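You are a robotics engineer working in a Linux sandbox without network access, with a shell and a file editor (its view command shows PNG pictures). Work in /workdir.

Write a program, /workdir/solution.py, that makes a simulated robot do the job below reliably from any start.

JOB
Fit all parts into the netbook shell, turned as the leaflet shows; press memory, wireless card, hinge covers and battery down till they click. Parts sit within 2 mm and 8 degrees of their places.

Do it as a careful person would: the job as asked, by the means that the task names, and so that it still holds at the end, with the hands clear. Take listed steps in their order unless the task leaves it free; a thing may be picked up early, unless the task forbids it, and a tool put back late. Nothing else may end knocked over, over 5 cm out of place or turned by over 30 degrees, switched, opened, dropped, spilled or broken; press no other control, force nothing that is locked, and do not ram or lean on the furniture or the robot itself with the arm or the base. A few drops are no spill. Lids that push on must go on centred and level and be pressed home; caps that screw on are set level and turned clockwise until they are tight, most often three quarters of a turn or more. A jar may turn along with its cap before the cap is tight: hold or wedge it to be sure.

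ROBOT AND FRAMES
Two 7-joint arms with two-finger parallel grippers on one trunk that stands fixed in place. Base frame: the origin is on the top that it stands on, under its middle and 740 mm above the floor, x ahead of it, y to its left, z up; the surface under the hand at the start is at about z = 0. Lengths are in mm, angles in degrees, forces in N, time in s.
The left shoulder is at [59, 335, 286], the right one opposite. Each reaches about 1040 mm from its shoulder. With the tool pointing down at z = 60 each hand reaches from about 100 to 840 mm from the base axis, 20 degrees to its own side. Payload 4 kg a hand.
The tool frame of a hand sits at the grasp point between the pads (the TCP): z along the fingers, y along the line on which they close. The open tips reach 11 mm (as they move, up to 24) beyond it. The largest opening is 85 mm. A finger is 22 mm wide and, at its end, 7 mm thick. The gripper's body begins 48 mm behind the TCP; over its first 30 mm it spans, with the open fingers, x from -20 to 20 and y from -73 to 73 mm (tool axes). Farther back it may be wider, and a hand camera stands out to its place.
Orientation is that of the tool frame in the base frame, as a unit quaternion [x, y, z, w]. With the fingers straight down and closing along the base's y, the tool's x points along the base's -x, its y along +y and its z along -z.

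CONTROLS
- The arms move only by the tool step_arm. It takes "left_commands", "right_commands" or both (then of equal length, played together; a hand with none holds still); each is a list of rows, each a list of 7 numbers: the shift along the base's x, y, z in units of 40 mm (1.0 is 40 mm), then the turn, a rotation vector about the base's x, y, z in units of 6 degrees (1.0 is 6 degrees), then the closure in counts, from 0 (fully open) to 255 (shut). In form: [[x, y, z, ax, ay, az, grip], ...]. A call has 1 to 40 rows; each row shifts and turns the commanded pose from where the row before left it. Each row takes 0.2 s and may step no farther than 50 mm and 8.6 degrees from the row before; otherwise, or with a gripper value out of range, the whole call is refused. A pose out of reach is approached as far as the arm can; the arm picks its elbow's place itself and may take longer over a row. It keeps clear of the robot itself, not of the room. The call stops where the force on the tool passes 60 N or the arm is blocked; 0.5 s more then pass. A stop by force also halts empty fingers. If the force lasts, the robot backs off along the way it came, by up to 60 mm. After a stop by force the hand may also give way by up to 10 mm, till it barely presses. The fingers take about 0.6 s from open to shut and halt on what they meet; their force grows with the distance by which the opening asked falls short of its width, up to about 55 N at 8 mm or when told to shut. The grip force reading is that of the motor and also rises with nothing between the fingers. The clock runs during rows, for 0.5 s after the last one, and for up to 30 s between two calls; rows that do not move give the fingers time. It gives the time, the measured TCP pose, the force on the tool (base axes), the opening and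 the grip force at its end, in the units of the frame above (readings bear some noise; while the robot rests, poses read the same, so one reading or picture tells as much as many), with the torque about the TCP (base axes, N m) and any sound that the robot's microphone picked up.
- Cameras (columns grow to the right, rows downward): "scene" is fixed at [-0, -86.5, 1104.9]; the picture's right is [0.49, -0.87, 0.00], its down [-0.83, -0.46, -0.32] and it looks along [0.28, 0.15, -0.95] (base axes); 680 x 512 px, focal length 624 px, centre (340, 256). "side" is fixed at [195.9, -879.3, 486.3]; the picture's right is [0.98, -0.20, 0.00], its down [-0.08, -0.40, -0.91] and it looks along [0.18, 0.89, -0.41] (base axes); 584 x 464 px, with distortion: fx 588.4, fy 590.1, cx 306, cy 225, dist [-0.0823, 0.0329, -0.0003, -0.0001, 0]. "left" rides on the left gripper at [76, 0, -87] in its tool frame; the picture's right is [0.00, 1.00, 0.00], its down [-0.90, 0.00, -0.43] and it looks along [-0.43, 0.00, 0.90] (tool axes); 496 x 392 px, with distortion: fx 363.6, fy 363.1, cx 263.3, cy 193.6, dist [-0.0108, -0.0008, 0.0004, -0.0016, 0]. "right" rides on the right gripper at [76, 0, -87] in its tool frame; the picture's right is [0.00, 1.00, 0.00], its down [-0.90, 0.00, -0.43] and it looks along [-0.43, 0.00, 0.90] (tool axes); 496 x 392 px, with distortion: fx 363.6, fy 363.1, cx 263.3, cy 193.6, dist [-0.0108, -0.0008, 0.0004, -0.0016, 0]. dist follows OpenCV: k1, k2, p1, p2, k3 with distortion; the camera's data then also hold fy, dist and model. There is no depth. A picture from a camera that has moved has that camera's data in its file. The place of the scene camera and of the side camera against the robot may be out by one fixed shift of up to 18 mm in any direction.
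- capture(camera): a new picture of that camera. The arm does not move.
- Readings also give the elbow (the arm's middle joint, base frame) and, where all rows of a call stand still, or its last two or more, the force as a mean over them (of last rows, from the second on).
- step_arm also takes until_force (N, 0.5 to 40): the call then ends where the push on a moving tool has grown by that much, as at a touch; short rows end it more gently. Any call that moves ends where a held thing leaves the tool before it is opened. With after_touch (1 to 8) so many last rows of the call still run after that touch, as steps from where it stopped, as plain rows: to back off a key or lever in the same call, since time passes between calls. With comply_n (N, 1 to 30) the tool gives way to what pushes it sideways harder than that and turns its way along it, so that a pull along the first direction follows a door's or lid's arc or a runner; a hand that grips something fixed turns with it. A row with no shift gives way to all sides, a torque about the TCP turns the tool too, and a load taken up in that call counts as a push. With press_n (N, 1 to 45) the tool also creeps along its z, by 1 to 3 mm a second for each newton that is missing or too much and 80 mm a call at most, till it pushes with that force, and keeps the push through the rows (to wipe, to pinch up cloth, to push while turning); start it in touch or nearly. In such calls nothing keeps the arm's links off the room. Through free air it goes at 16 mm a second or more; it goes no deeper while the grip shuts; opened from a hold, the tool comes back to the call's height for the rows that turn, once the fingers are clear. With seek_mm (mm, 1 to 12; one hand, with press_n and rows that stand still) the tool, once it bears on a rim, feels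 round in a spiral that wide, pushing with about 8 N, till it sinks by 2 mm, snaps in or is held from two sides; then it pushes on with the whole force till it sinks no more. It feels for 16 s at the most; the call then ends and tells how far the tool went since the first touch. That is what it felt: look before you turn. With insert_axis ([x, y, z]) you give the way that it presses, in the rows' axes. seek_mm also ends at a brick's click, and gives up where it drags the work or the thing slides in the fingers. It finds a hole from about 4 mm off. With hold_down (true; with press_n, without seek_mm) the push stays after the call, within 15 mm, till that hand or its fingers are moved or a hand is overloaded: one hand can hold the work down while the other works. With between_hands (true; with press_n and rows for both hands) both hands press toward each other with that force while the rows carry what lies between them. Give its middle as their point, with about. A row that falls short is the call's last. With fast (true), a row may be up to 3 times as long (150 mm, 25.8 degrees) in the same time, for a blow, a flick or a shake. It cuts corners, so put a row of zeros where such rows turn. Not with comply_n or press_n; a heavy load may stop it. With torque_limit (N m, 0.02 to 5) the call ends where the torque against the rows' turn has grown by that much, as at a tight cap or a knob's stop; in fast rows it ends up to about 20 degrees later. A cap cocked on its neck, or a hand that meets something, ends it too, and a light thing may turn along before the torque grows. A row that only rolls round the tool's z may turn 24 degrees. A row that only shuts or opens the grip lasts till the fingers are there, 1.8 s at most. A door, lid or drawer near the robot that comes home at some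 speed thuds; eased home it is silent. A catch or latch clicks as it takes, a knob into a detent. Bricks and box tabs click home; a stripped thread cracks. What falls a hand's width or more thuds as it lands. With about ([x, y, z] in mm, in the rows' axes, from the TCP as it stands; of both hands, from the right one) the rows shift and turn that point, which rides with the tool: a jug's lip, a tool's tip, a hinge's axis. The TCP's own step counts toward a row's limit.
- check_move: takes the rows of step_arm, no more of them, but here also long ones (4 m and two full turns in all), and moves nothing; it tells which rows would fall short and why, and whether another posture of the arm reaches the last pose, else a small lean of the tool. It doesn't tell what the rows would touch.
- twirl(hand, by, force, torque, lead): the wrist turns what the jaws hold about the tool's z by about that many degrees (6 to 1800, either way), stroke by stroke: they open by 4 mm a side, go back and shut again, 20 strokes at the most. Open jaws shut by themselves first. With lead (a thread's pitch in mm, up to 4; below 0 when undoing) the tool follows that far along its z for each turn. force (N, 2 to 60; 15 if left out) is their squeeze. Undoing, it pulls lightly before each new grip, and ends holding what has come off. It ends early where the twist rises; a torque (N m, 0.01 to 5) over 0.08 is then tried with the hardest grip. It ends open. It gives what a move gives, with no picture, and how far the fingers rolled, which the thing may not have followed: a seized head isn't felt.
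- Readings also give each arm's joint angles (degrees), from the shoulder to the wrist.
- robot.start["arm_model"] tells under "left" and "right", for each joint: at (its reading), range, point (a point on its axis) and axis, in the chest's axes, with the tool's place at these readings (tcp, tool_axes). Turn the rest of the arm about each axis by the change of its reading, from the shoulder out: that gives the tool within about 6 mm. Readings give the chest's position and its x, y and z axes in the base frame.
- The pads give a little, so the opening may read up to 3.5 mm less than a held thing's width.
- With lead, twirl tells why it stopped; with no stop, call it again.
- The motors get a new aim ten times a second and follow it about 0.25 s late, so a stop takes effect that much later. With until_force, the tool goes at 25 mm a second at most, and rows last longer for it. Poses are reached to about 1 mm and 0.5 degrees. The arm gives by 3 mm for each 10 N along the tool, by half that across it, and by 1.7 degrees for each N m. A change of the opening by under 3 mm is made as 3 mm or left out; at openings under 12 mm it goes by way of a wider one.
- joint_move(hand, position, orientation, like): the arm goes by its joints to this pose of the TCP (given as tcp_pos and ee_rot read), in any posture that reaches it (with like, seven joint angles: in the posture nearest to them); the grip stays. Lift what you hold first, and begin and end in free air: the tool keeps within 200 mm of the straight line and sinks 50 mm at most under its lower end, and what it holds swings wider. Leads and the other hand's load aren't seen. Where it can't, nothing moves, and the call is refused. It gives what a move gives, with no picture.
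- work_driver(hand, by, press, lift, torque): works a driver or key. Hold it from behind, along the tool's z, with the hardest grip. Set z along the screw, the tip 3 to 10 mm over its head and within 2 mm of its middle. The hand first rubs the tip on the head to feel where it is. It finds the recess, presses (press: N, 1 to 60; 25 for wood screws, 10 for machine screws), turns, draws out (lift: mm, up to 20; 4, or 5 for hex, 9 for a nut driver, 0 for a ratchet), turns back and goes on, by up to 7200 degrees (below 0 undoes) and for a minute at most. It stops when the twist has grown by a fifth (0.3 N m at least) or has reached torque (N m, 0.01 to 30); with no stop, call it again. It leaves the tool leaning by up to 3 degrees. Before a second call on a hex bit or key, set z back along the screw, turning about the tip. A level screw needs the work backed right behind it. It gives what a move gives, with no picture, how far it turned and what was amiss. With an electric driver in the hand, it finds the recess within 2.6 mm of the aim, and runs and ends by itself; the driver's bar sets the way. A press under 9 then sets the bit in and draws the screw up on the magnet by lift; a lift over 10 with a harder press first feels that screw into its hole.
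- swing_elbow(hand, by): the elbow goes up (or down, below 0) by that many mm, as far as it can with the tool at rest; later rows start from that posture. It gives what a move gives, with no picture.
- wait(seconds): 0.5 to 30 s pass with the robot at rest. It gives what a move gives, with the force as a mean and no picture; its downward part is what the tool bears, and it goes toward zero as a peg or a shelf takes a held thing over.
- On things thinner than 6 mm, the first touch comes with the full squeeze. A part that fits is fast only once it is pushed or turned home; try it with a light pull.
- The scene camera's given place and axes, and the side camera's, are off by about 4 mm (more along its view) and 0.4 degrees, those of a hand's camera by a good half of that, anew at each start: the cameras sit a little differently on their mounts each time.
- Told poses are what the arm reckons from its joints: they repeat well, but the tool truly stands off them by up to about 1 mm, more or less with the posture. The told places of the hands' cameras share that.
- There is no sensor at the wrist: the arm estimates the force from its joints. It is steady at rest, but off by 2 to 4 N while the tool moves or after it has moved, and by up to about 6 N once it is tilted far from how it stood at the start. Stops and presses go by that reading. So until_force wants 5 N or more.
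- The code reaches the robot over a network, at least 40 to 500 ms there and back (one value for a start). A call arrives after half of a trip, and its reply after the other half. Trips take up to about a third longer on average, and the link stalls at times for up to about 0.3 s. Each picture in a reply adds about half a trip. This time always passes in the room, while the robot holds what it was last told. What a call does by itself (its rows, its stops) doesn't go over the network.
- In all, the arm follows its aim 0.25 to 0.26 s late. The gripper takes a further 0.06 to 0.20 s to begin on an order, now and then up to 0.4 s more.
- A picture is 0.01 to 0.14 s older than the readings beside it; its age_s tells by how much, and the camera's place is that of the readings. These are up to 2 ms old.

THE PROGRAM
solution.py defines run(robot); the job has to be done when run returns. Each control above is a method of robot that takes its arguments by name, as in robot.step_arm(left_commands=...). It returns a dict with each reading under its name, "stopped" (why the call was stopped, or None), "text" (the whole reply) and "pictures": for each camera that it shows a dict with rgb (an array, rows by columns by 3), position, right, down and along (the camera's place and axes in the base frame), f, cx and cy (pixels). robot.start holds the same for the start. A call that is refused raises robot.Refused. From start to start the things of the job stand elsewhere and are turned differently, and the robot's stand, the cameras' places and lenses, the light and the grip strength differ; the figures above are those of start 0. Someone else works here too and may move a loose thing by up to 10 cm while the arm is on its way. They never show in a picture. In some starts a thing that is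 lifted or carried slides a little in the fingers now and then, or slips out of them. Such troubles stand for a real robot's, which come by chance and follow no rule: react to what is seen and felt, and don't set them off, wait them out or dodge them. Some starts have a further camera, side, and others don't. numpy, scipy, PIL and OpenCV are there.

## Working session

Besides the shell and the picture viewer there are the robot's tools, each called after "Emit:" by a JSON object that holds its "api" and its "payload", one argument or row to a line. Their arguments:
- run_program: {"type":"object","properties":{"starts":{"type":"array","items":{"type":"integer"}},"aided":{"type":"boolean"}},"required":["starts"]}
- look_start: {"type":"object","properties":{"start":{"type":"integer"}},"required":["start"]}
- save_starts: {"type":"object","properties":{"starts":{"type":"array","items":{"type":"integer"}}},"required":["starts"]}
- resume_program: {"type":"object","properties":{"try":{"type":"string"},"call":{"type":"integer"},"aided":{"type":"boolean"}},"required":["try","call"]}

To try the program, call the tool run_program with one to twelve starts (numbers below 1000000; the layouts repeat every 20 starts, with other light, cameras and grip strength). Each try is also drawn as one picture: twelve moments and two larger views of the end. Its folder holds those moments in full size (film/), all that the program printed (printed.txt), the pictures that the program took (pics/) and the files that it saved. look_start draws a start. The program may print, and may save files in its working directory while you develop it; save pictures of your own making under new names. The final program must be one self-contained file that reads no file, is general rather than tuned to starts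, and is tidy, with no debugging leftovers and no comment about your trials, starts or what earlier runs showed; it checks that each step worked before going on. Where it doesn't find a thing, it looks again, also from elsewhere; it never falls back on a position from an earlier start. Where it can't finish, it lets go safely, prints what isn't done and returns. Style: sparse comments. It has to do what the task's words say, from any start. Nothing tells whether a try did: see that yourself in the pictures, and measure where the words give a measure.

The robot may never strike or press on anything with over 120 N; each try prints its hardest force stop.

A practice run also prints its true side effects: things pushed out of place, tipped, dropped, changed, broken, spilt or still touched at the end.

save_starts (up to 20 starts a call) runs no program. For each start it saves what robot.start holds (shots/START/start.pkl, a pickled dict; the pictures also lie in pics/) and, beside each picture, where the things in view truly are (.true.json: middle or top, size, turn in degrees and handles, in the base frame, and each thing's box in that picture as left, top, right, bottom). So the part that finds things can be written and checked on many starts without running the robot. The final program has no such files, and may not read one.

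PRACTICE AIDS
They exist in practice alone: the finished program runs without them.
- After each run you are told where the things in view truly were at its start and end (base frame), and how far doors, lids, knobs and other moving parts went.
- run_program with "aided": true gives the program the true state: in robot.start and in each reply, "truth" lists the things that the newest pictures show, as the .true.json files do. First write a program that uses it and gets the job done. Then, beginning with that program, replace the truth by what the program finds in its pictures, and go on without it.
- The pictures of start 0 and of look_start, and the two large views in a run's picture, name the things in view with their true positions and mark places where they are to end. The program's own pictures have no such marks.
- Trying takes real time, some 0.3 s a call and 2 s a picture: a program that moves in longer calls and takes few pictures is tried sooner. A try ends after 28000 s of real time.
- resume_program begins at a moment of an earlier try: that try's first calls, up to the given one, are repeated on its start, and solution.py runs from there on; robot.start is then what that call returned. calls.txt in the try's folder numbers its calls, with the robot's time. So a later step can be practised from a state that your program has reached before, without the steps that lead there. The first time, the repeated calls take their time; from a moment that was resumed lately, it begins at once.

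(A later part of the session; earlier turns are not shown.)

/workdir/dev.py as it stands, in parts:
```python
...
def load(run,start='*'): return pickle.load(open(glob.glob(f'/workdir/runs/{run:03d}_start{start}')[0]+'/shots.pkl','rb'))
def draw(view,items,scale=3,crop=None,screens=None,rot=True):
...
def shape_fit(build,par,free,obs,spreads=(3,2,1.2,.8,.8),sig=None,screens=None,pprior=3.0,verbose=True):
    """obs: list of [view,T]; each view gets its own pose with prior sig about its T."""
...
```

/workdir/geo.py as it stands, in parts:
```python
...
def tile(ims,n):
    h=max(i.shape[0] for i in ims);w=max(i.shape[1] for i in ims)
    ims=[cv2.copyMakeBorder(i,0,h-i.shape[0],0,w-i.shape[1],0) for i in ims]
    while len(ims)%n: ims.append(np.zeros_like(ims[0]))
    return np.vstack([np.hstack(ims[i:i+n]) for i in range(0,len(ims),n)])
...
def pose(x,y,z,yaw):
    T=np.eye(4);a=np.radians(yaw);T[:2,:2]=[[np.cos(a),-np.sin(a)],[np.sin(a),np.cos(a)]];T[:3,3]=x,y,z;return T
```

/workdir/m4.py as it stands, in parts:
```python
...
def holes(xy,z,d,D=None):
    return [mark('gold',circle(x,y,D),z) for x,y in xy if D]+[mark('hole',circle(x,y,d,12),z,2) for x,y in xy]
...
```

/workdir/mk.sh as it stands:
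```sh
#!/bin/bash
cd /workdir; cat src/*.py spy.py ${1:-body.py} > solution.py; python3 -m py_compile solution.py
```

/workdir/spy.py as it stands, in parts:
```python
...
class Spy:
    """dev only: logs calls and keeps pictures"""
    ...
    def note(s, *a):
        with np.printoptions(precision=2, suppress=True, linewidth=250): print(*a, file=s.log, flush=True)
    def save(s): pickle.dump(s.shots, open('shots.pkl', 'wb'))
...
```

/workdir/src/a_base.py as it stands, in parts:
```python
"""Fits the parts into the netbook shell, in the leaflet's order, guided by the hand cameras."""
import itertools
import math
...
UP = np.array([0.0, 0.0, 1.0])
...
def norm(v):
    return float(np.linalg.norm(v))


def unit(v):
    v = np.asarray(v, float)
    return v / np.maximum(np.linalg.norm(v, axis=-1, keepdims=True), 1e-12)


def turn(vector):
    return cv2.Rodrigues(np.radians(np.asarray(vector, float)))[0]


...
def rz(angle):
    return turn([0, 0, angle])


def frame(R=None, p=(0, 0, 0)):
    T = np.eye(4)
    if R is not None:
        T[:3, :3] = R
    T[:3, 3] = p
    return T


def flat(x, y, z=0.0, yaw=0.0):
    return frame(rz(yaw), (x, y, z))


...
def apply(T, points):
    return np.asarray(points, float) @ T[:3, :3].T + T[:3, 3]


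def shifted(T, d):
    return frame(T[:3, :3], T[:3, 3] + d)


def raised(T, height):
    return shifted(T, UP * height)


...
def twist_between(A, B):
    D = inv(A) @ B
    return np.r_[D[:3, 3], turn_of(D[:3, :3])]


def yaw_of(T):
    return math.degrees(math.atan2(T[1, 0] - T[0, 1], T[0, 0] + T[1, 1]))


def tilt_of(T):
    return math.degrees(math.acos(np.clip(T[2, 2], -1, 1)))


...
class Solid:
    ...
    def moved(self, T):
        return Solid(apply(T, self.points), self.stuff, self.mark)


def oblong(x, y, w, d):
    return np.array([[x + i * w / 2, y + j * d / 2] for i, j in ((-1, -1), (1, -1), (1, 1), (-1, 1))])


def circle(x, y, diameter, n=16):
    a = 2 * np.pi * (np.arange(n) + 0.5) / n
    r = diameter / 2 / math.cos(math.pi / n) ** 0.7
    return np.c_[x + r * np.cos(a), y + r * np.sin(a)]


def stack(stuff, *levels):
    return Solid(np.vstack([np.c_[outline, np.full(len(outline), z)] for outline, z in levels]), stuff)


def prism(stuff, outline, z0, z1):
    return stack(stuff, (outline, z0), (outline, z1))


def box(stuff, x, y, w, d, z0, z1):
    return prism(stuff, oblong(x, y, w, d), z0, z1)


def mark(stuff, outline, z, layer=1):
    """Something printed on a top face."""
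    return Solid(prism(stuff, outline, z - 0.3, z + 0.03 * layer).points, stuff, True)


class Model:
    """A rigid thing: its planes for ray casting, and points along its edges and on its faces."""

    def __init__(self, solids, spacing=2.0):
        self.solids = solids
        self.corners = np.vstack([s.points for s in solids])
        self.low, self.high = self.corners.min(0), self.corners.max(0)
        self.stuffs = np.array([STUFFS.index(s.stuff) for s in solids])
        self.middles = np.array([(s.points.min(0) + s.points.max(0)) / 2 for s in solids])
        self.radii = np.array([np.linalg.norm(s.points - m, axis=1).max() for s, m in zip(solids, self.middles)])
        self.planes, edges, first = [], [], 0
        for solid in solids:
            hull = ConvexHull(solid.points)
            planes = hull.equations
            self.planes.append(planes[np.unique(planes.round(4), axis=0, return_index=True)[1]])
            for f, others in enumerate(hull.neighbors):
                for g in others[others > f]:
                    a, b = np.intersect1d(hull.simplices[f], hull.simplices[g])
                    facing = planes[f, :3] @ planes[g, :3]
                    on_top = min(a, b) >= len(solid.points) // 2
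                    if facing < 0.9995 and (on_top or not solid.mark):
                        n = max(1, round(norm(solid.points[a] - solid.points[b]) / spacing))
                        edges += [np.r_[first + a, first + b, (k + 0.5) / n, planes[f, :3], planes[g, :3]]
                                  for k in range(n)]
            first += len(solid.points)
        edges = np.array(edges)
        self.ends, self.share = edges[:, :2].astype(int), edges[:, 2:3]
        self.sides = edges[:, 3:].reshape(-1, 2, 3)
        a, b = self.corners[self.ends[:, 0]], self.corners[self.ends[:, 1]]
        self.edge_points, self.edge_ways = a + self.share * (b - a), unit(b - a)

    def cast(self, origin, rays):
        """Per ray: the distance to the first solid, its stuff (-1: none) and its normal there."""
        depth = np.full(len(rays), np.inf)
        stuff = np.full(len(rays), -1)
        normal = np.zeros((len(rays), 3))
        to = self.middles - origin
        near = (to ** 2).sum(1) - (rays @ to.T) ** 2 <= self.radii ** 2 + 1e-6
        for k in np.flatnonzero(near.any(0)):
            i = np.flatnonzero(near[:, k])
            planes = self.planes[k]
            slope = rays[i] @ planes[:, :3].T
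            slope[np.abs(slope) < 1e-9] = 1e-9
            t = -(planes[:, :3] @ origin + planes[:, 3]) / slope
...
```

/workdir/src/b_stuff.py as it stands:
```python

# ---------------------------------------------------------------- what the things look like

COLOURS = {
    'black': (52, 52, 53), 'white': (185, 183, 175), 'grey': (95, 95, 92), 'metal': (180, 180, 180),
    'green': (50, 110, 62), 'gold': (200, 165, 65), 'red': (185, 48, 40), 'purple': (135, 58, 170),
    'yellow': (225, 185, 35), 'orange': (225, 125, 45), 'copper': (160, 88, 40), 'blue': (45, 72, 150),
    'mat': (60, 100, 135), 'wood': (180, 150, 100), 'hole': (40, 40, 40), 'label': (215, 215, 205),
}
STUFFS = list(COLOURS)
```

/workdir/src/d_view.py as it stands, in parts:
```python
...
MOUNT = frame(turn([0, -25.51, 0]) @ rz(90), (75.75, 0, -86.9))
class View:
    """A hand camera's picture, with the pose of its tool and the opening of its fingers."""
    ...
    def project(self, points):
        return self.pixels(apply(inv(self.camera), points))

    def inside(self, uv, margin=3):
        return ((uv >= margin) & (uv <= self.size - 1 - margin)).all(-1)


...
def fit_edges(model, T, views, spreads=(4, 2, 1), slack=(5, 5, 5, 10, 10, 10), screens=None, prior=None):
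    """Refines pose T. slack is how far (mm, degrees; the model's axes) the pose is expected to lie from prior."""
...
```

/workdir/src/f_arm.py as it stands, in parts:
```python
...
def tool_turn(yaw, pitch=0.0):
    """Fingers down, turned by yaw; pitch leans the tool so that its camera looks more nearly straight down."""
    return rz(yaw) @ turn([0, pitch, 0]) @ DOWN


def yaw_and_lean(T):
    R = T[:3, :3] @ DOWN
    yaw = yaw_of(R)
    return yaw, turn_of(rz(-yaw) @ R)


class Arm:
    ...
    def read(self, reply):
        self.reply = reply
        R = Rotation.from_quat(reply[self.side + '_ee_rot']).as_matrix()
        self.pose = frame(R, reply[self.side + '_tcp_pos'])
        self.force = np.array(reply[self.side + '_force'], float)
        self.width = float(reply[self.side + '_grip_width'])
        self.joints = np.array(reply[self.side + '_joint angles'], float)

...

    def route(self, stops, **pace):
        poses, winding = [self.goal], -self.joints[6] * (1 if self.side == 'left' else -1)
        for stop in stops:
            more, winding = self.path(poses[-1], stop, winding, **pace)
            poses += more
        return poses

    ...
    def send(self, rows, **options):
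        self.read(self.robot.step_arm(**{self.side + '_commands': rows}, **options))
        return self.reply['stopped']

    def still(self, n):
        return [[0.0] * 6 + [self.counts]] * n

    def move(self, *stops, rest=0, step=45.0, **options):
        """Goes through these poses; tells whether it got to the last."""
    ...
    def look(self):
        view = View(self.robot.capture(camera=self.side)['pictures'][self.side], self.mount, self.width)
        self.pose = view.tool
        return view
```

View /workdir/v/a.png

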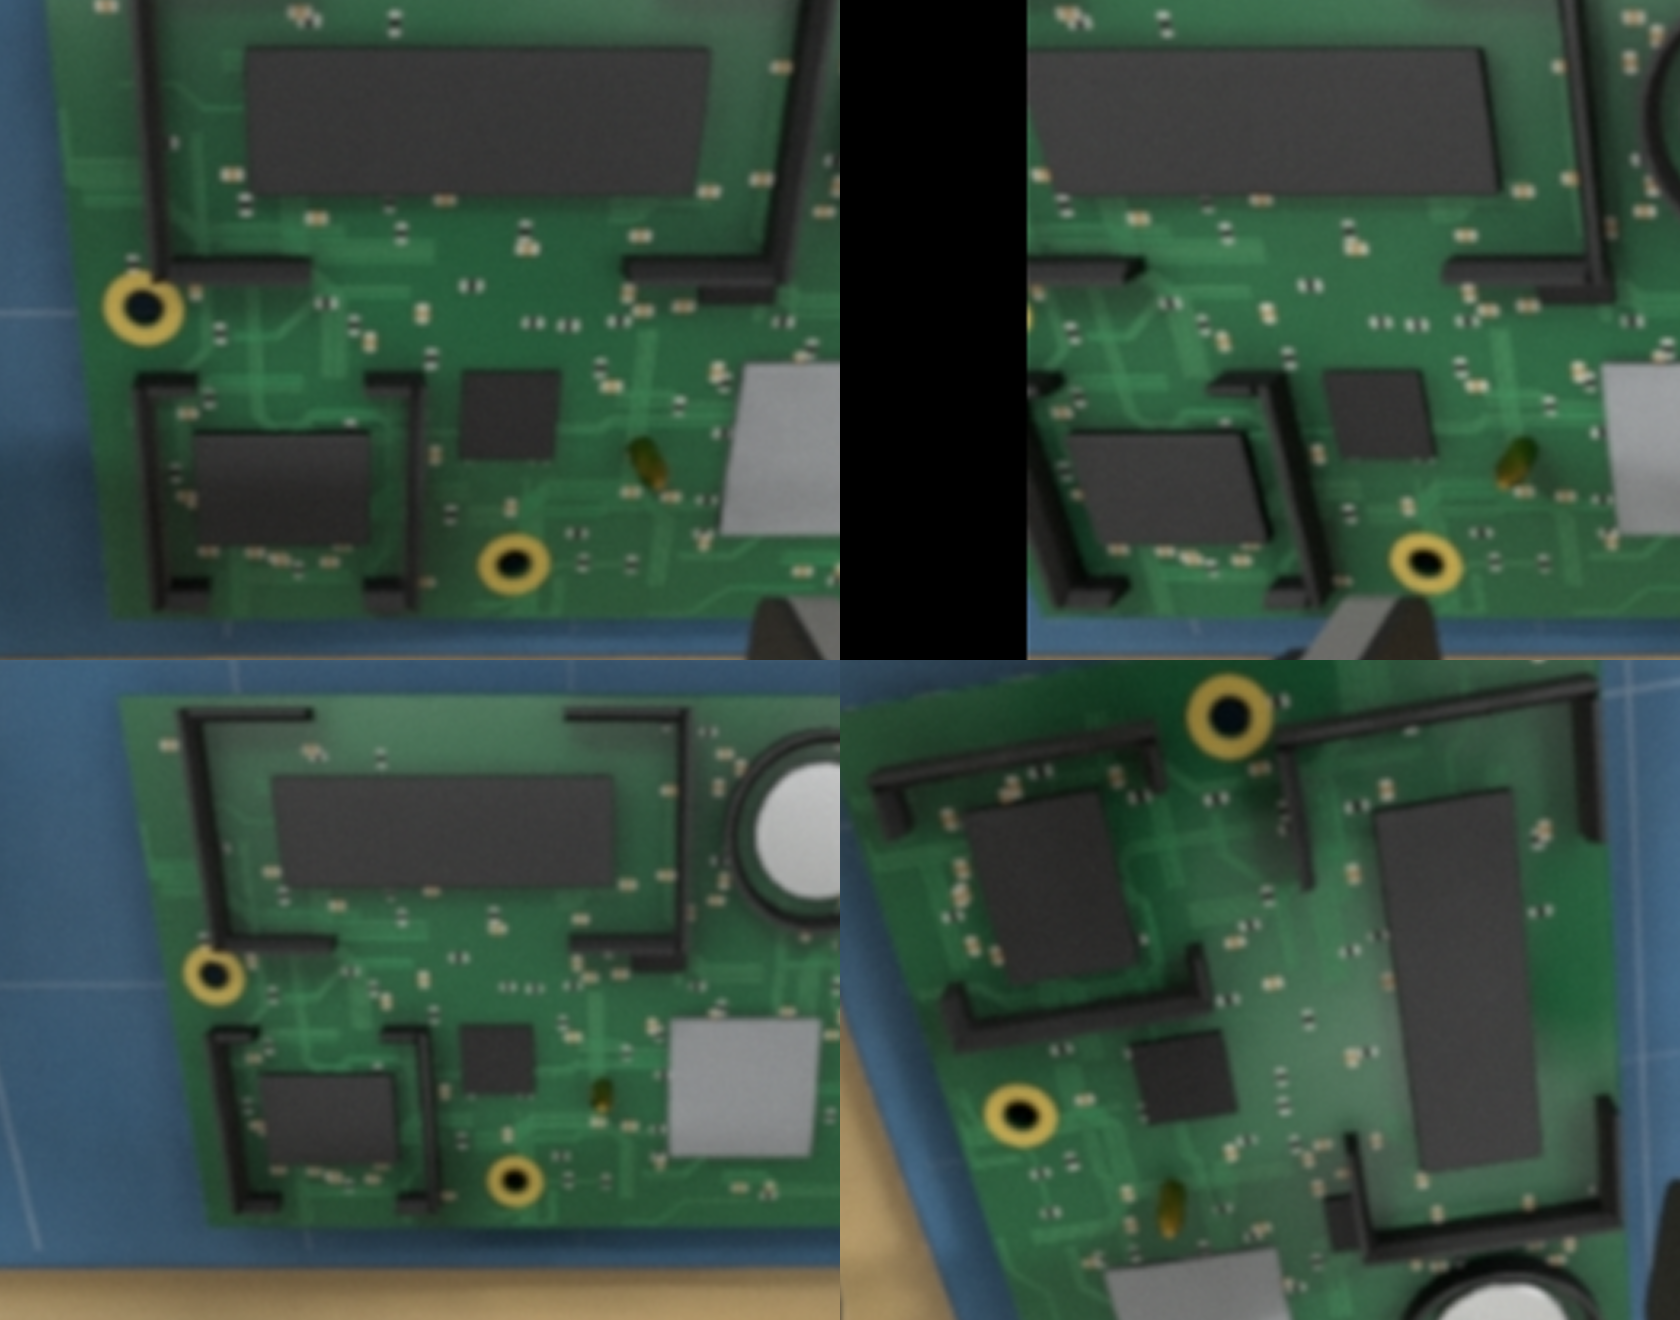

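```bash
cd /workdir && cat > m5.py <<'E'
from m4 import *
def wall(a,b,z0,z1,z2,t,c):
    a,b=np.array(a,float),np.array(b,float);n=unit([b[1]-a[1],a[0]-b[0]])
    foot=np.array([a,a+n*t,b+n*t,b]);top=np.array([a+n*c,a+n*t,b+n*t,b+n*c])
    return stack('black',(foot,z0),(foot,z1),(top,z2))
def socket(x,y,w,d,arm,z1,z2,t,c,e):
    out=[]
    for s in(-1,1):
        P=lambda u,v:(x+s*u,y+s*v)
        out+=[wall(P(w/2,-d/2-e),P(w/2,d/2+e),2,z1,z2,t,c),wall(P(w/2+e,d/2),P(w/2-arm,d/2),2,z1,z2,t,c),wall(P(w/2-arm,-d/2),P(w/2+e,-d/2),2,z1,z2,t,c)]
    return out
par=dict(cw=24,ch=3.3,ph=11.5,ki=25,kt=2,kc=1.5,k1=3.6,k2=4.8,kd=19.4,kz=3.3,mw=68.4,md=30.8,ma=16,m1=5,m2=6.2,mt=2,mc=1.5,e=1.9,mpw=50,mpd=16,mph=4,ww=30.8,wd=27.8,wa=5.3,w1=5,w2=6.2,wpw=22,wpd=16,wph=4,aw=16,ay=-4,ad=26,ah=14,by=-25,bd=17,bh=15,qh=2.4,mx=24,my=-24,wx=46,wy=22,kx=-32,ky=-24)
def b(p):
    C=circle(p['kx'],p['ky'],p['ki'])[::-1][::-1]
    return [box('green',0,0,140,86,0,2),box('label',-22,17,p['cw'],p['cw'],2,p['ch']),prism('metal',circle(p['kx'],p['ky'],p['kd'],20),2,p['kz']),box('black',p['mx'],p['my'],p['mpw'],p['mpd'],2,p['mph']),box('black',p['wx'],p['wy'],p['wpw'],p['wpd'],2,p['wph']),box('metal',-62,p['ay'],p['aw'],p['ad'],2,p['ah']),box('metal',-62,p['by'],p['aw'],p['bd'],2,p['bh']),box('black',18,12,12,12,2,p['qh'])]+[peg('hole',-22+s*23,17,2,p['ph']) for s in(-1,1)]+[wall(C[k-1],C[k],2,p['k1'],p['k2'],p['kt'],p['kc']) for k in range(16)]+socket(p['mx'],p['my'],p['mw'],p['md'],p['ma'],p['m1'],p['m2'],p['mt'],p['mc'],p['e'])+socket(p['wx'],p['wy'],p['ww'],p['wd'],p['wa'],p['w1'],p['w2'],p['mt'],p['mc'],p['e'])+holes([(-62,34),(16,34),(62,-2)],2,4.5,9.3)
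S=load(4);X=pickle.load(open('X18.pkl','rb'))
V=[View(s,X[s['hand']]) for s in S if s['tag']=='board']
T=flat(469,255,15,-90);m=Model(b(par),1.5)
T=fit_edges(m,T,V,(6,3,1.5),(3,3,3,.2,.2,3),scr).pose
for it in range(2):
    par,Ts=shape_fit(b,par,list(par),[[v,T] for v in V],screens=scr,verbose=it==1,spreads=(1.5,1) if it<1 else (1,.8),sig=[.3,.3,.3,.08,.08,.08],pprior=.7)
    m=Model(b(par),1.5);T=fit_edges(m,T,V,(1.5,1),(3,3,3,.2,.2,3),scr).pose
print(T[:3,3])
E
time python3 m5.py
```

```text
rms 0.24 cw=23.86(0.03) ch=3.13(0.06) ph=11.43(0.10) ki=25.10(0.05) kt=1.91(0.04) kc=1.55(0.05) k1=3.42(0.24) k2=4.97(0.08) kd=19.43(0.04) kz=3.33(0.08) mw=68.50(0.05) md=30.79(0.04) ma=16.18(0.05) m1=5.53(0.09) m2=6.41(0.06) mt=1.96(0.02) mc=1.89(0.05) e=2.02(0.04) mpw=50.32(0.08) mpd=16.31(0.05) mph=3.73(0.09) ww=30.76(0.05) wd=27.75(0.06) wa=5.38(0.06) w1=5.51(0.11) w2=6.59(0.07) wpw=22.07(0.09) wpd=16.14(0.07) wph=4.14(0.11) aw=16.02(0.04) ay=-4.03(0.06) ad=25.95(0.12) ah=13.96(0.07) by=-25.02(0.05) bd=17.01(0.08) bh=14.97(0.08) qh=2.51(0.13) mx=24.05(0.02) my=-24.06(0.02) wx=46.04(0.03) wy=22.01(0.02) kx=-32.01(0.02) ky=-24.11(0.02)
[468.99 254.4   14.7 ]
real	0m4.258s
user	0m5.343s
sys	0m0.201s
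```

```bash
cd /workdir && cat > kin.py <<'E'
from dev import *
import re
def fk(chain,q):
    T=np.eye(4);pts=[]
    for p,a,q0,qq in zip(chain['point'],chain['axis'],chain['at'],q):
        pts.append(apply(T,p));R=turn(unit(a)*(qq-q0));T=T@frame(R,p-R@p)
    return np.array(pts),T@frame(np.array(chain['tool_axes']).T,chain['tcp'])
if __name__=='__main__':
  for run,st in((5,0),(5,1),(4,18)):
    start=pickle.load(open(f'shots/{st}/start.pkl','rb'))
    last=None
    for l in open(f'runs/{run:03d}_start{st}/log.txt'):
        m=re.search(r'step (\w) .* q (\[.*?\])',l)
        if not m: continue
        side={'l':'left','r':'right'}[m[1]];q=eval(m[2])
        if last is not None and np.abs(np.array(q)-last).max()<25: continue
        last=np.array(q)
        ch={k:np.array(v,float) for k,v in start['arm_model'][side].items()}
        P,T=fk(ch,q);S,E,W=P[1],P[3],P[5];u=unit(W-S);e=E-S;e=unit(e-(e@u)*u);up=unit(UP-u[2]*u);sw=np.degrees(np.arctan2(np.cross(up,e)@u,up@e))
        b=np.degrees(np.arctan2(u[1],u[0]))
        print(st,side[0],'d%4.0f bear%4.0f sw%4.0f'%(norm(W-S),b,sw),'yaw%5.0f'%yaw_and_lean(T)[0],'tilt%3.0f'%(180-tilt_of(T)),q,end=' | ' if 0 else '\n')
E
python3 kin.py | head -64
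```

```text
0 l d 618 bear -22 sw -20 yaw   11 tilt 25 [0, 25, -37, 66, -4, 111, 132]
0 r d 577 bear -15 sw  12 yaw  -40 tilt 26 [-38, 16, -31, 77, -6, 111, 145]
0 r d 483 bear -46 sw   1 yaw  -91 tilt  0 [-59, 2, -12, 99, 0, 79, 136]
0 l d 511 bear  17 sw  -6 yaw   90 tilt 26 [-30, 17, -16, 93, -21, 78, 110]
0 l d 413 bear -10 sw   1 yaw   -1 tilt 25 [-25, -1, -33, 113, -3, 93, 174]
0 l d 495 bear -45 sw -17 yaw    0 tilt 25 [8, 18, -48, 96, -7, 86, 125]
0 l d 468 bear -51 sw  -7 yaw  179 tilt 26 [23, 10, -32, 102, 31, 56, -67]
0 l d 539 bear -46 sw -32 yaw   -0 tilt  1 [0, 26, -69, 86, 24, 84, 111]
0 l d 412 bear -46 sw -33 yaw   -1 tilt  1 [13, 44, -49, 113, 47, 45, 91]
0 l d 419 bear -47 sw -16 yaw   89 tilt  0 [28, 37, -26, 112, 26, 37, 20]
0 l d 415 bear -46 sw  -1 yaw  179 tilt  0 [44, 34, -1, 113, 1, 33, -45]
0 l d 407 bear -46 sw  13 yaw  -91 tilt  1 [62, 34, 24, 115, -24, 35, -111]
0 l d 491 bear -53 sw  20 yaw  -90 tilt 16 [76, 34, 36, 98, -9, 65, -128]
0 l d 434 bear  25 sw -84 yaw   89 tilt  1 [91, -50, 47, 110, 35, 106, 45]
0 r d 515 bear -17 sw  11 yaw  -90 tilt 25 [-39, 18, -28, 92, -17, 77, 106]
0 r d 417 bear   9 sw  -1 yaw    0 tilt 25 [-38, -1, -45, 112, -3, 94, 174]
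0 r d 495 bear  44 sw  22 yaw   -1 tilt 25 [2, 21, -57, 96, -4, 85, 121]
0 r d 467 bear  51 sw   9 yaw -179 tilt 26 [19, 11, -37, 102, 33, 58, -69]
0 r d 539 bear  46 sw  40 yaw    1 tilt  1 [-3, 30, -78, 86, 30, 87, 106]
0 r d 412 bear  47 sw  40 yaw    1 tilt  0 [10, 48, -56, 113, 54, 50, 85]
0 r d 418 bear  46 sw  22 yaw  -90 tilt  0 [22, 39, -34, 112, 34, 39, 13]
0 r d 415 bear  45 sw   6 yaw  180 tilt  0 [37, 34, -10, 113, 10, 34, -54]
0 r d 406 bear  45 sw  -8 yaw   90 tilt  1 [56, 34, 16, 115, -16, 34, -119]
0 r d 491 bear  53 sw -13 yaw   91 tilt 15 [69, 31, 25, 98, -2, 64, -134]
0 r d 483 bear -47 sw  83 yaw  -90 tilt  1 [78, -52, 58, 100, 44, 108, 73]
1 l d 616 bear -22 sw  -3 yaw   10 tilt 25 [19, 21, -4, 67, -13, 113, 144]
1 r d 551 bear -23 sw  -1 yaw  -69 tilt 23 [-19, 9, 6, 84, -17, 104, 134]
1 l d 420 bear -40 sw  -0 yaw  135 tilt 25 [34, 0, -5, 112, -4, 43, 8]
1 l d 550 bear -58 sw  -9 yaw   44 tilt 26 [44, 23, -19, 84, -19, 68, 81]
1 l d 652 bear -72 sw  11 yaw  135 tilt 26 [79, 39, 17, 56, -2, 62, -22]
1 l d 599 bear -43 sw   6 yaw  134 tilt 25 [49, 30, 12, 72, -10, 54, 10]
1 l d 735 bear -43 sw -24 yaw   62 tilt 13 [42, 62, -3, 3, -10, 111, 71]
1 l d 704 bear -53 sw  -6 yaw   -7 tilt  1 [51, 68, -4, 34, 4, 77, 134]
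1 l d 709 bear -53 sw   5 yaw   83 tilt  1 [54, 70, 8, 31, -7, 80, 47]
1 l d 710 bear -52 sw  18 yaw  173 tilt  0 [56, 70, 21, 31, -20, 81, -38]
1 l d 701 bear -52 sw  30 yaw  -98 tilt  1 [60, 70, 34, 36, -32, 80, -123]
1 l d 735 bear -54 sw   3 yaw  -97 tilt  7 [54, 78, 38, 2, -32, 104, -135]
1 r d 705 bear   6 sw -26 yaw  135 tilt 26 [14, 51, 32, 34, -8, 79, -42]
1 r d 545 bear -17 sw -15 yaw  135 tilt 25 [6, 23, 35, 86, -5, 51, -19]
1 r d 452 bear -36 sw  -2 yaw -136 tilt 25 [-22, 6, 17, 106, -29, 68, 94]
1 r d 579 bear  -7 sw  -1 yaw  -99 tilt 16 [-6, 23, 3, 77, -17, 80, 93]
```

```bash
cd /workdir && python3 - <<'E'
import re
s=open('src/a_base.py').read()
s=s.replace('''        self.edge_points, self.edge_ways = a + self.share * (b - a), unit(b - a)

''','''        self.edge_points, self.edge_ways = a + self.share * (b - a), unit(b - a)
        self.skin, self.normals, self.areas, self.skin_stuffs = self.bare_faces(np.vstack(faces))
        self.cloud = np.vstack([self.corners, self.edge_points, self.skin])
        self.middle, self.size = (self.low + self.high) / 2, self.high - self.low
        self.radius = norm(self.size) / 2

    def bare_faces(self, faces):
        outside = faces[:, :3] + 0.01 * faces[:, 3:6]
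        bare = np.ones(len(faces), bool)
        for planes in self.planes:
            bare &= (outside @ planes[:, :3].T + planes[:, 3]).max(1) > 0
        return faces[bare, :3], faces[bare, 3:6], faces[bare, 6], faces[bare, 7].astype(int)

''')
s=s.replace("self.planes, edges, first = [], [], 0","self.planes, edges, faces, first = [], [], [], 0")
s=s.replace('''            for f, others in enumerate(hull.neighbors):
''','''            faces.append(scatter(solid, hull, spacing))
            for f, others in enumerate(hull.neighbors):
''')
s=s.replace('''class Model:
''','''def scatter(solid, hull, spacing):
    """Evenly spread points on a solid's faces, as rows of place, normal, area and stuff."""
    a, b, c = solid.points[hull.simplices].transpose(1, 0, 2)
    ends = np.cumsum(np.linalg.norm(np.cross(b - a, c - a), axis=1) / 2)
    k = np.arange(math.ceil(ends[-1] / spacing ** 2)) + 0.5
    at = k * ends[-1] / len(k)
    f = np.searchsorted(ends, at)
    begins = np.r_[0, ends[:-1]]
    u, v = np.sqrt((at - begins[f]) / (ends[f] - begins[f]))[:, None], (k * 0.618034 % 1)[:, None]
    rows = np.c_[a[f] + u * (b[f] + v * (c[f] - b[f]) - a[f]), hull.equations[f, :3],
                 np.tile([ends[-1] / len(k), STUFFS.index(solid.stuff)], (len(k), 1))]
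    return rows


class Model:
''')
open('src/a_base.py','w').write(s)
E
cat > src/c_models.py <<'E'

FLOOR = 3.0
MAT_THICKNESS = 8.0


def rounded(w, d, r):
    arcs = [np.radians(90 * k + np.linspace(0, 90, 5)) for k in range(4)]
    return np.vstack([c + r * np.c_[np.cos(a), np.sin(a)]
                      for c, a in zip(np.roll(oblong(0, 0, w - 2 * r, d - 2 * r), 2, 0), arcs)])


def ring(stuff, inner, outer, z0, z1):
    return [prism(stuff, np.array([inner[k - 1], outer[k - 1], outer[k], inner[k]]), z0, z1) for k in range(len(inner))]


def wall(stuff, a, b, z0, z1):
    """A 2 mm wall to the right of the line from a to b, bevelled toward that line."""
    a, b = np.array(a, float), np.array(b, float)
    out = unit([b[1] - a[1], a[0] - b[0]])
    foot, top = (np.array([a + t * out, a + 2 * out, b + 2 * out, b + t * out]) for t in (0, 1.85))
    return stack(stuff, (foot, z0), (foot, z1 - 1.1), (top, z1))


def pocket(x, y, w, d):
    corners = oblong(x, y, w + 0.75, d + 0.75)
    ways = unit(corners - np.roll(corners, 1, 0))
    return [wall('grey', corners[k - 1] - 2 * ways[k], corners[k] + 2 * ways[k], FLOOR, FLOOR + 3.5) for k in range(4)]


def socket(x, y, w, d, arm):
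    w, d = w / 2 + 0.38, d / 2 + 0.38
    lines = np.array([[[w, -d - 2], [w, d + 2]], [[w + 2, d], [w - arm, d]], [[w - arm, -d], [w + 2, -d]]])
    return [wall('black', *(side * line + [x, y]), 2, 6.5) for side in (-1, 1) for line in lines]


def peg(stuff, x, y, z0, z1):
    return stack(stuff, (circle(x, y, 3.7, 10), z0), (circle(x, y, 3.7, 10), z1 - 2.4), (circle(x, y, 0.8, 10), z1))


def holes(places, z, diameter, collar=0):
    return ([mark('gold', circle(x, y, collar), z) for x, y in places if collar]
            + [mark('hole', circle(x, y, diameter, 12), z, 2) for x, y in places])


def shell_solids():
    """x runs to the right in the leaflet, y to the back, z up from the mat."""
    inner = rounded(260, 178, 6)
    solids = [prism('white', inner, 0, FLOOR)] + ring('white', inner, rounded(266.3, 184.3, 9.15), 0, 10)
    for place in ((0, 63, 186, 44), (52, 9, 45, 45), (55, -64, 54, 39), (-50, -72, 36, 24),
                  (-114, -71, 20, 28), (114, -71, 20, 28), (117, 20, 18, 14)):
        solids += pocket(*place)
    solids += [peg('grey', x, -64, FLOOR, 13) for x in (19, 91)]
    solids += [peg('grey', x, y, FLOOR, 11) for x in (-114, 114) for y in (50, 74)]
    for x, y in ((87, -15), (87, -33), (-37, 26), (9, -10), (-115, 26)):
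        solids += [peg('grey', x, y, FLOOR, 12), prism('grey', circle(x, y, 9), FLOOR, 5.5)]
    return solids + [prism('grey', circle(x, y, 7.1), FLOOR, 5.5) for x, y in ((117, -24), (-115, -44), (-33, -44))]


def board_solids():
    holder = circle(-32, -24, 25.1)
    return ([box('green', 0, 0, 140, 86, 0, 2), box('label', -22, 17, 24, 24, 2, 3.2),
             box('metal', -62, -4, 16, 26, 2, 14), box('metal', -62, -25, 16, 17, 2, 15),
             box('black', 24, -24, 50.2, 16.2, 2, 4), box('black', 46, 22, 22.1, 16.1, 2, 4),
             box('black', 18, 12, 12, 12, 2, 2.5), prism('metal', circle(-32, -24, 19.4, 20), 2, 3.3),
             peg('hole', -45, 17, 2, 11.5), peg('hole', 1, 17, 2, 11.5)]
            + [wall('black', holder[k - 1], holder[k], 2, 5) for k in range(len(holder))]
            + socket(24, -24, 67.7, 30, 16.2) + socket(46, 22, 30, 27, 5.4)
            + holes([(-62, 34), (16, 34), (62, -2)], 2, 4.5, 9.3))


def inlet_solids():
    ends = [frame(np.array([[0, 0, s], [s, 0, 0], [0, 1, 0]])) for s in (-1, 1)]
    return [box('purple', 0, 0, 18, 14, 0, 14)] + [mark('black', circle(0, 9.5, 5, 12), 9).moved(T) for T in ends]


def tapered(stuff, w, d, z0, z1, z2, inset):
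    return stack(stuff, (oblong(0, 0, w, d), z0), (oblong(0, 0, w, d), z1), (oblong(0, 0, w - 2 * inset, d - 2 * inset), z2))


def tip_reach(width):
    """How far the finger tips reach beyond the TCP at this opening."""
    return math.sqrt(57.5 ** 2 - (width / 2 - 5.5) ** 2) - 33


def pad_solids(width):
    tip, a = tip_reach(width), np.radians(np.linspace(0, 90, 5))
    side = np.vstack([[11, tip - 37.4], np.c_[6.3 + 4.7 * np.cos(a), tip - 4.7 + 4.7 * np.sin(a)]])
    side = np.vstack([side, side * [-1, 1]])
    return [Solid([[x, s * (width / 2 + y), z] for x, z in side for y in span], stuff)
            for s in (-1, 1) for stuff, span in (('black', (0.1, 1.6)), ('grey', (1.6, 6.7)))]


@functools.lru_cache(maxsize=None)
def fingers(width):
    """A hull of both fingers at this opening (whole mm), in the tool's frame."""
    tip = tip_reach(width)
    levels = ((22, 7, tip), (22, 7, tip - 13), (28, 30, tip - 49), (40, 34, tip - 75))
    return Model([stack('black', *[(oblong(0, s * (width + thick) / 2, wide, thick), z) for wide, thick, z in pair])
                  for s in (-1, 1) for pair in zip(levels, levels[1:])], 9)


WRIST = Model([box('black', 0, 0, 40, 146, -80, -42), prism('black', circle(0, 0, 92, 12), -260, -66),
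               prism('black', circle(0, 0, 130, 12), -360, -260), box('black', 66, 0, 72, 96, -125, -69),
               box('black', -54, 0, 28, 60, -118, -72), box('black', 57, 0, 56, 96, -185, -145)], 14)


class Grip:
    """A pair of opposite faces: their middle, the axis between them, and their extent (across, along the axis, up)."""

    def __init__(self, middle, axis, size, cost=0.0):
        self.middle, self.axis, self.size, self.cost = np.array(middle, float), np.array(axis, float), size, cost


def grip_x(x, y, w, d, z0, z1, cost=0.0):
    return Grip((x, y, (z0 + z1) / 2), (1, 0, 0), (d, w, z1 - z0), cost)


def grip_y(x, y, w, d, z0, z1, cost=0.0):
    return Grip((x, y, (z0 + z1) / 2), (0, 1, 0), (w, d, z1 - z0), cost)


def grips_box(x, y, w, d, z0, z1, cost=0.0):
    return [grip_x(x, y, w, d, z0, z1, cost), grip_y(x, y, w, d, z0, z1, cost)]


def grips_block(w, d, h):
    return grips_box(0, 0, w, d, 0, h) + [Grip((0, 0, h / 2), (0, 0, 1), (w, h, d))]


def grips_round(diameter, h):
    return [Grip((0, 0, h / 2), rz(a)[:, 0], (2, diameter, h)) for a in range(0, 180, 15)]


class Kind:
    """A sort of thing. turns: in how many turns about z it is alike (0: in all); flips: alike upside down."""

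    def __init__(self, name, solids, grips=(), turns=1, flips=False, tumbles=False, clicks=False, spacing=1.6):
        self.name, self.model, self.grips = name, Model(solids, spacing), grips
        self.turns, self.flips, self.tumbles, self.clicks = turns, flips, tumbles, clicks


SHELL = Kind('shell', shell_solids(), spacing=2.2)
SPEAKER = Kind('speaker', [box('black', 0, 0, 20, 28, 0, 14), mark('metal', circle(0, 0, 16, 20), 14),
                           mark('black', circle(0, 0, 13, 20), 14, 2)], grips_block(20, 28, 14), 2, tumbles=True)
READER = Kind('card reader', [box('yellow', 0, 0, 36, 24, 0, 10), mark('black', oblong(0, 0, 27, 3), 10)],
              grips_block(36, 24, 10), 2, tumbles=True)
DRIVE = Kind('flash drive', [box('metal', 0, 0, 54, 39, 0, 9.5), mark('label', oblong(0, 0, 42, 30), 9.5),
                             mark('orange', oblong(0, 10.5, 42, 9), 9.5, 2)], grips_box(0, 0, 54, 39, 0, 9.5), spacing=2)
PORT = Kind('port board', [box('green', 0, 0, 44, 34, 0, 1.8), box('metal', 13, 0, 16, 28, 1.8, 12)]
            + holes([(-15, -9), (-15, 9)], 1.8, 5.2, 9.3), grips_box(13, 0, 16, 28, 1.8, 12))
INLET = Kind('charging inlet', inlet_solids(), grips_block(18, 14, 14), 2, tumbles=True, spacing=1.2)
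BUFFER = Kind('drive buffer', [prism('red', circle(0, 0, 11, 20), 0, 13)] + holes([(0, 0)], 13, 4.4),
              grips_round(11, 13), 0, flips=True, tumbles=True, spacing=1.2)
BOARD = Kind('main board', board_solids(), [grip_y(-3, -24, 18, 34.8, 2, 6.5), grip_y(51, -24, 18, 34.8, 2, 6.5, 4),
                                            grip_x(46, 22, 34.8, 31.8, 2, 6.5, 4), grip_x(-62, -4, 16, 26, 2, 14, 4)],
             spacing=2.2)
COIN = Kind('coin cell', [prism('metal', circle(0, 0, 24, 24), 0, 4.8)], grips_round(24, 4.8), 0, flips=True)
WIRELESS = Kind('wireless card', [box('red', 0, 0, 30, 27, 0, 1.6), mark('gold', oblong(0, -11.7, 26, 3.6), 1.6),
                                  box('metal', 0, 2, 20, 15, 1.6, 3.9)], grips_box(0, 2, 20, 15, 1.6, 3.9), clicks=True)
MEMORY = Kind('memory module', [box('blue', 0, 0, 67.6, 30, 0, 1.7), mark('gold', oblong(0, -13, 62, 3.6), 1.7)]
              + [box('black', x, 3, 11, 13, 1.7, 3.6) for x in (-24, -8, 8, 24)], [grip_y(0, 0, 67.6, 30, 0, 1.7)],
              clicks=True)
FAN = Kind('fan', [box('black', 0, 0, 45, 45, 0, 10), mark('hole', circle(0, 0, 40.6, 24), 10),
                   mark('black', circle(0, 0, 17), 10, 2), mark('metal', circle(0, 0, 13.6), 10, 3)],
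           grips_box(0, 0, 45, 45, 0, 10), 4, spacing=2)
SINK = Kind('heat sink', [box('copper', 0, 0, 34.4, 34, 0, 11.5), box('copper', 0, 0, 58, 12, 0, 1.6)]
            + holes([(-23, 0), (23, 0)], 1.6, 5), grips_box(0, 0, 34.4, 34, 0, 11.5), 2)
HINGE = Kind('hinge', [box('metal', 0, 0, 24, 36, 0, 2), tapered('metal', 14, 10, 2, 14.5, 17.5, 2)]
             + holes([(0, -12), (0, 12)], 2, 5.2), grips_box(0, 0, 14, 10, 2, 14.5), 2, spacing=1.4)
COVER = Kind('hinge cover', [box('black', 0, 0, 19, 15, 0, 18)], grips_block(19, 15, 18), 2, tumbles=True, clicks=True,
             spacing=1.2)
BATTERY = Kind('battery', [box('black', 0, 0, 186, 44, 0, 18), mark('label', oblong(0, 0, 90, 34), 18)],
               [grip_y(0, 0, 186, 44, 0, 18)], clicks=True, spacing=2.5)
E
sed -i 's/^import itertools/import functools\nimport itertools/' src/a_base.py
python3 - <<'E'
import time;t=time.time()
from dev import *
print(time.time()-t)
for k in (SHELL,BOARD,BUFFER,HINGE,BATTERY): print(k.name,len(k.model.skin),len(k.model.edge_points),k.model.areas.sum())
print(len(WRIST.cloud),len(fingers(40).cloud))
S=load(5,0);M=pickle.load(open('mounts.pkl','rb'));print(type(M), M.keys() if hasattr(M,'keys') else len(M))
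E
```

```text
0.857306718826294
shell 25362 7424 122601.75720540417
main board 6201 2220 29945.52531224914
drive buffer 445 272 639.9126631525914
hinge 1344 338 2631.7737571152675
battery 3941 496 24627.32386706948
1596 460
<class 'list'> 3
```

```bash
cd /workdir && cat > m6.py <<'E'
from dev import *
S=load(5,0);M=pickle.load(open('mounts.pkl','rb'));X={'left':M[0],'right':M[1]}
V=[View(s,X[s['hand']]) for s in S]
def hit(v,uv,z):
    r=v.camera[:3,:3]@np.r_[(np.array(uv)-v.c)/v.f,1];return v.camera[:3,3]+r*(z-v.camera[2,3])/r[2]
a,b=hit(V[4],(165,199),26),hit(V[4],(335,227),26);print(a,b,hit(V[4],(318,143),9),hit(V[18],(425,143),9),hit(V[18],(58,162),9))
scr=lambda v:[(fingers(85),v.tool)]
par=dict(w=186,d=44,h=18,lw=88,ld=34,lx=0,ly=0)
bd=lambda p:[box('black',0,0,p['w'],p['d'],0,p['h']),mark('label',oblong(p['lx'],p['ly'],p['lw'],p['ld']),p['h'])]
c=(a+b)/2;T=flat(c[0],c[1],8,np.degrees(np.arctan2(*(a-b)[1::-1])))
W=[V[i] for i in range(len(V)) if S[i]['tag']!='finger' and V[i].inside(V[i].project(c),20)];print(len(W))
T=fit_edges(Model(bd(par)),T,W,(6,3,1.5),(5,5,.3,1,1,5),scr).pose
for it in range(3):
    par,Ts=shape_fit(bd,par,list(par),[[v,T] for v in W],screens=scr,sig=[.3,.3,.3,.05,.05,.05],pprior=3)
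    T=fit_edges(Model(bd(par)),T,W,(2,1),(5,5,.05,1,1,5),scr).pose;print(T[:3,3],yaw_of(T),tilt_of(T))
cv2.imwrite('v/a.png',tile([draw(v,[(Model(bd(par)),T)],4,480,scr) for v in W[:6]],3))
E
python3 m6.py
```

```text
[178.04 -45.39  26.  ] [208.77 137.58  26.  ] [115.68 122.16   9.  ] [115.2  122.28   9.  ] [ 137.54 -294.78    9.  ]
6
rms 0.17 w=186.27(0.19) d=44.23(0.08) h=18.41(0.14) lw=90.51(0.13) ld=30.49(0.07) lx=0.15(0.09) ly=0.00(0.05)
[193.13  44.99   8.6 ] -99.39610537696842 0.6041165706563189
rms 0.18 w=186.20(0.19) d=44.19(0.08) h=18.47(0.14) lw=90.48(0.13) ld=30.46(0.07) lx=0.17(0.09) ly=-0.01(0.05)
[193.13  45.01   8.64] -99.38911317222984 0.551912698844536
rms 0.17 w=186.15(0.19) d=44.17(0.08) h=18.49(0.14) lw=90.47(0.13) ld=30.44(0.07) lx=0.18(0.09) ly=-0.01(0.05)
[193.14  45.02   8.68] -99.38219408451107 0.5323319588882751
```

View /workdir/v/a.png

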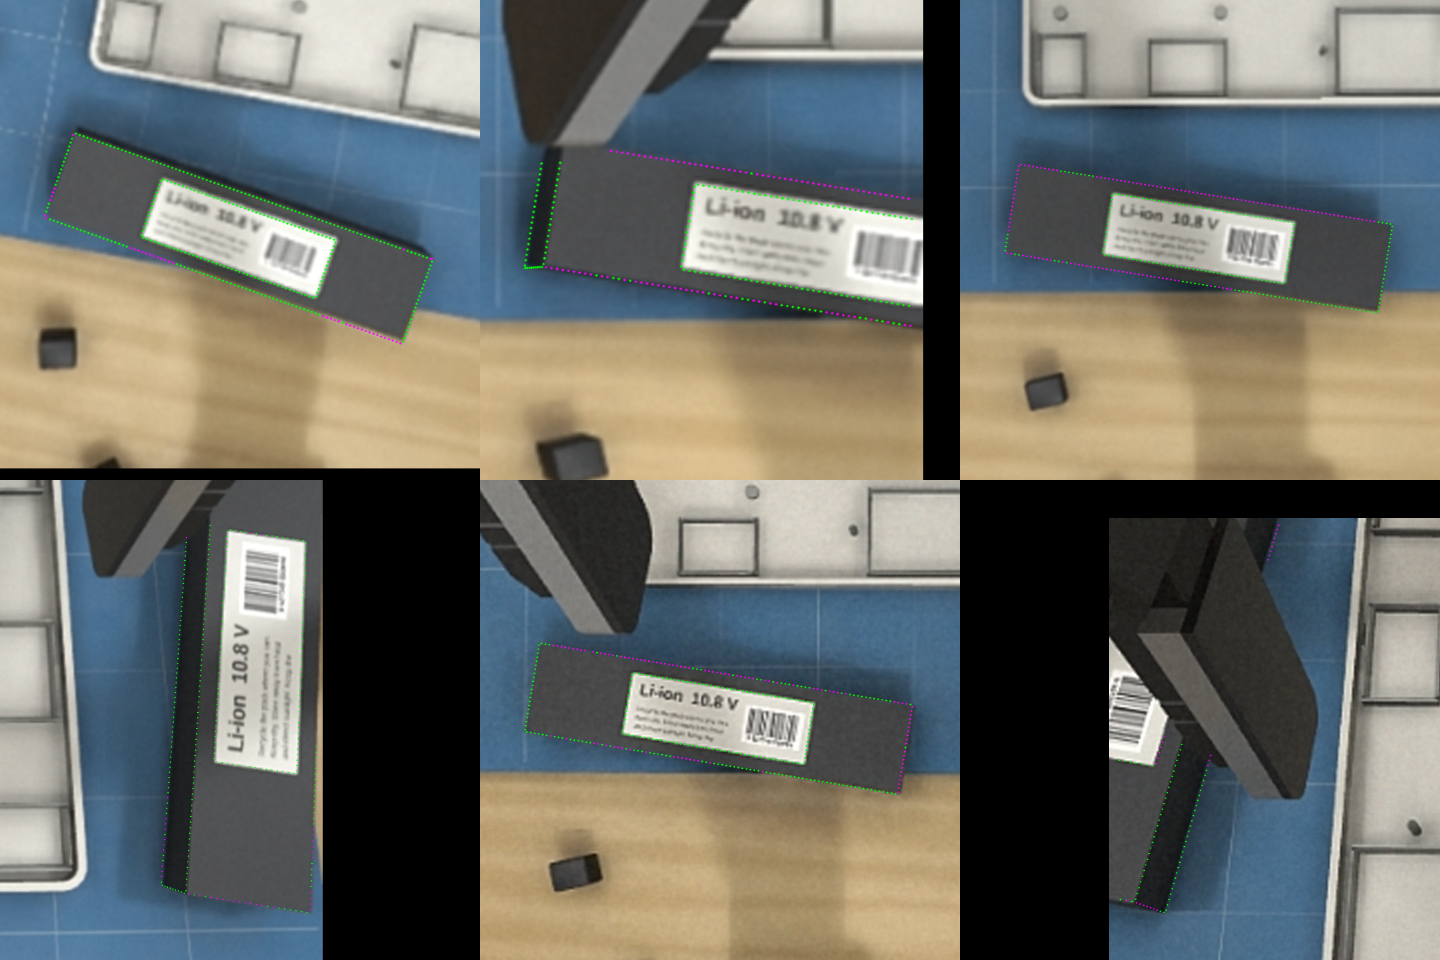

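```bash
cd /workdir && python3 - <<'E'
s=open('src/c_models.py').read()
s=s.replace("""[box('black', 0, 0, 186, 44, 0, 18), mark('label', oblong(0, 0, 90, 34), 18)],
               [grip_y(0, 0, 186, 44, 0, 18)]""","""[box('black', 0, 0, 186, 44, 0, 19), mark('label', oblong(0, 0, 90.4, 30.4), 19),
                           mark('print', oblong(28, 0, 24, 16), 19, 2)],
               [grip_y(0, 0, 186, 44, 0, 19)]""")
open('src/c_models.py','w').write(s)
s=open('src/b_stuff.py').read()
s=s.replace("'label': (215, 215, 205),","'label': (215, 215, 205),\n    'print': (130, 130, 128),")
open('src/b_stuff.py','w').write(s)
E
cat > body.py <<'E'
def run(robot):
    robot=Spy(robot)
    try: collect(robot)
    finally: robot.save()
def collect(robot):
    S=flat(353,0,8,-90)
    A={h:Arm(robot,h) for h in('left','right')};a=A['left'];b=A['right']
    def chk(a,*stops):
        rows=a.rows(a.route(stops,step=150,swing=40))
        r=robot.r.check_move(**{a.side+'_commands':rows});robot.note('CHECK',len(rows),{k:v for k,v in r.items() if k!='pictures'})
    chk(a,frame(tool_turn(0),[353,0,60]))
    chk(a,frame(tool_turn(0),[420,-170,60]))
    b.move(raised(b.goal,40),frame(tool_turn(-30),[260,-680,330]))
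    chk(a,frame(tool_turn(90),[200,150,80]),frame(tool_turn(90),[44,83,80]),frame(tool_turn(90),[44,83,22]))
    chk(a,frame(tool_turn(0),[200,150,80]),frame(tool_turn(0),[44,83,80]),frame(tool_turn(0),[44,83,22]))
    chk(a,frame(tool_turn(0),[200,150,80]),frame(tool_turn(0),[20,20,22]))
    chk(a,frame(tool_turn(90),[250,200,80]),frame(tool_turn(90),[126,272,22]))
    chk(a,frame(tool_turn(0),[800,-100,80]))
    def snap(a,T,tag):
        a.move(T,rest=2);robot.tag=tag;p=a.pose;v=a.look();robot.note('  err',twist_between(T,v.tool),'told',twist_between(T,p));return v
    a.move(frame(tool_turn(90),[380,100,200]))
    T=frame(tool_turn(90),[353,0,55]);snap(a,T,'step')
    for ax in range(3):
        for d in(.3,.3,.3,-.3,-.3,-.3,1,-1):
            T=shifted(T,np.eye(3)[ax]*d);a.move(T,rest=1)
            robot.tag='step';p=a.pose;v=a.look();robot.note('  ax',ax,d,'cam',v.tool[:3,3]-T[:3,3],'told',p[:3,3]-T[:3,3])
    a.counts=255;a.send(a.still(5))
    P=frame(tool_turn(90),apply(S,[-60,0,3+24.5+4]));a.move(P,rest=2)
    for k in range(9):
        P=raised(P,-1);a.move(P,rest=3);robot.note('  z cmd',P[2,3],'told',a.pose[2,3],a.force)
    robot.tag='press';a.look()
    P=raised(P,8);a.move(P,rest=2)
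    P=frame(tool_turn(90),apply(S,[-116,0,5+24.5]));a.move(raised(P,14),P,rest=2);a.look()
    for k in range(8):
        P=shifted(P,[0,1,0]);a.move(P,rest=3);robot.note('  y cmd',P[1,3],'told',a.pose[1,3],a.force)
    a.look()
    a.move(shifted(P,[0,-8,0]));a.counts=255;a.move(raised(a.goal,50));a.counts=0
    snap(a,frame(tool_turn(90),[353,0,55]),'step')
    r=robot.swing_elbow(hand='left',by=100);robot.note(r['text']);a.read(r)
    for yaw,p in((0,0),(90,0),(180,0),(90,-15),(45,25)):
        R=tool_turn(yaw,p);C=frame(R)@MOUNT
        T=frame(R,np.array([115.4,122.2,9])-C[:3,2]*160-C[:3,3]);a.move(raised(T,30));snap(a,T,'cover')
E
python3 - <<'E'
s=open('/workdir/src/f_arm.py').read()
s=s.replace("def route(self, stops, **pace)","def route(self, stops, **pace)")
E
./mk.sh
```

```text
(no output)
```

Emit:
{"api": "run_program", "payload": {
  "starts": [0]
}}

```text
start 0: the program ran to its end; ended at 133 s after 104 calls; force stops 0; side effects: none; picture: runs/006_start0/film.png
truly, at the start (base frame, mm): green main board middle [451.0, 347.0, 16.0], turned -20.0 degrees; coin cell middle [196.0, 315.0, 18.0], turned -90.0 degrees; copper heat sink middle [415.0, 186.0, 14.0], turned 170.0 degrees; flat fan middle [327.0, 321.0, 14.0], turned -101.0 degrees; port board middle [409.0, -254.0, 19.0], turned -136.0 degrees; flash drive middle [436.0, -205.0, 13.0], turned -94.0 degrees; card reader middle [351.0, -198.0, 14.0], turned -110.0 degrees; charging inlet middle [339.0, -298.0, 16.0], turned -108.0 degrees; netbook speaker middle [126.0, 272.0, 8.0], turned -176.0 degrees; drive buffer middle [462.0, -327.0, 15.0], turned 0.0 degrees; lid hinge middle [483.0, 7.0, 14.0], turned 2.0 degrees; netbook speaker middle [44.0,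 83.0, 8.0], turned -50.0 degrees; drive buffer middle [492.0, -363.0, 7.0], turned -107.0 degrees; lid hinge middle [274.0, -279.0, 17.0], turned 80.0 degrees; blue memory module middle [256.0, 290.0, 17.0], turned -90.0 degrees; wireless card middle [259.0, 200.0, 17.0], turned -84.0 degrees
truly, at the end (base frame, mm): green main board middle [451.0, 347.0, 16.0], turned -20.0 degrees; coin cell middle [196.0, 315.0, 18.0], turned -90.0 degrees; copper heat sink middle [415.0, 186.0, 14.0], turned 170.0 degrees; flat fan middle [327.0, 321.0, 14.0], turned -101.0 degrees; port board middle [409.0, -254.0, 19.0], turned -136.0 degrees; flash drive middle [436.0, -205.0, 13.0], turned -94.0 degrees; card reader middle [351.0, -198.0, 14.0], turned -110.0 degrees; charging inlet middle [339.0, -298.0, 16.0], turned -108.0 degrees; netbook speaker middle [126.0, 272.0, 8.0], turned -176.0 degrees; drive buffer middle [462.0, -327.0, 15.0], turned 0.0 degrees; lid hinge middle [483.0, 7.0, 14.0], turned 2.0 degrees; netbook speaker middle [44.0, 83.0, 8.0], turned -50.0 degrees; drive buffer middle [492.0, -363.0, 7.0], turned -107.0 degrees; lid hinge middle [274.0, -279.0, 17.0], turned 80.0 degrees; blue memory module middle [256.0, 290.0, 17.0], turned -90.0 degrees; wireless card middle [259.0, 200.0, 17.0], turned -84.0 degrees
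```

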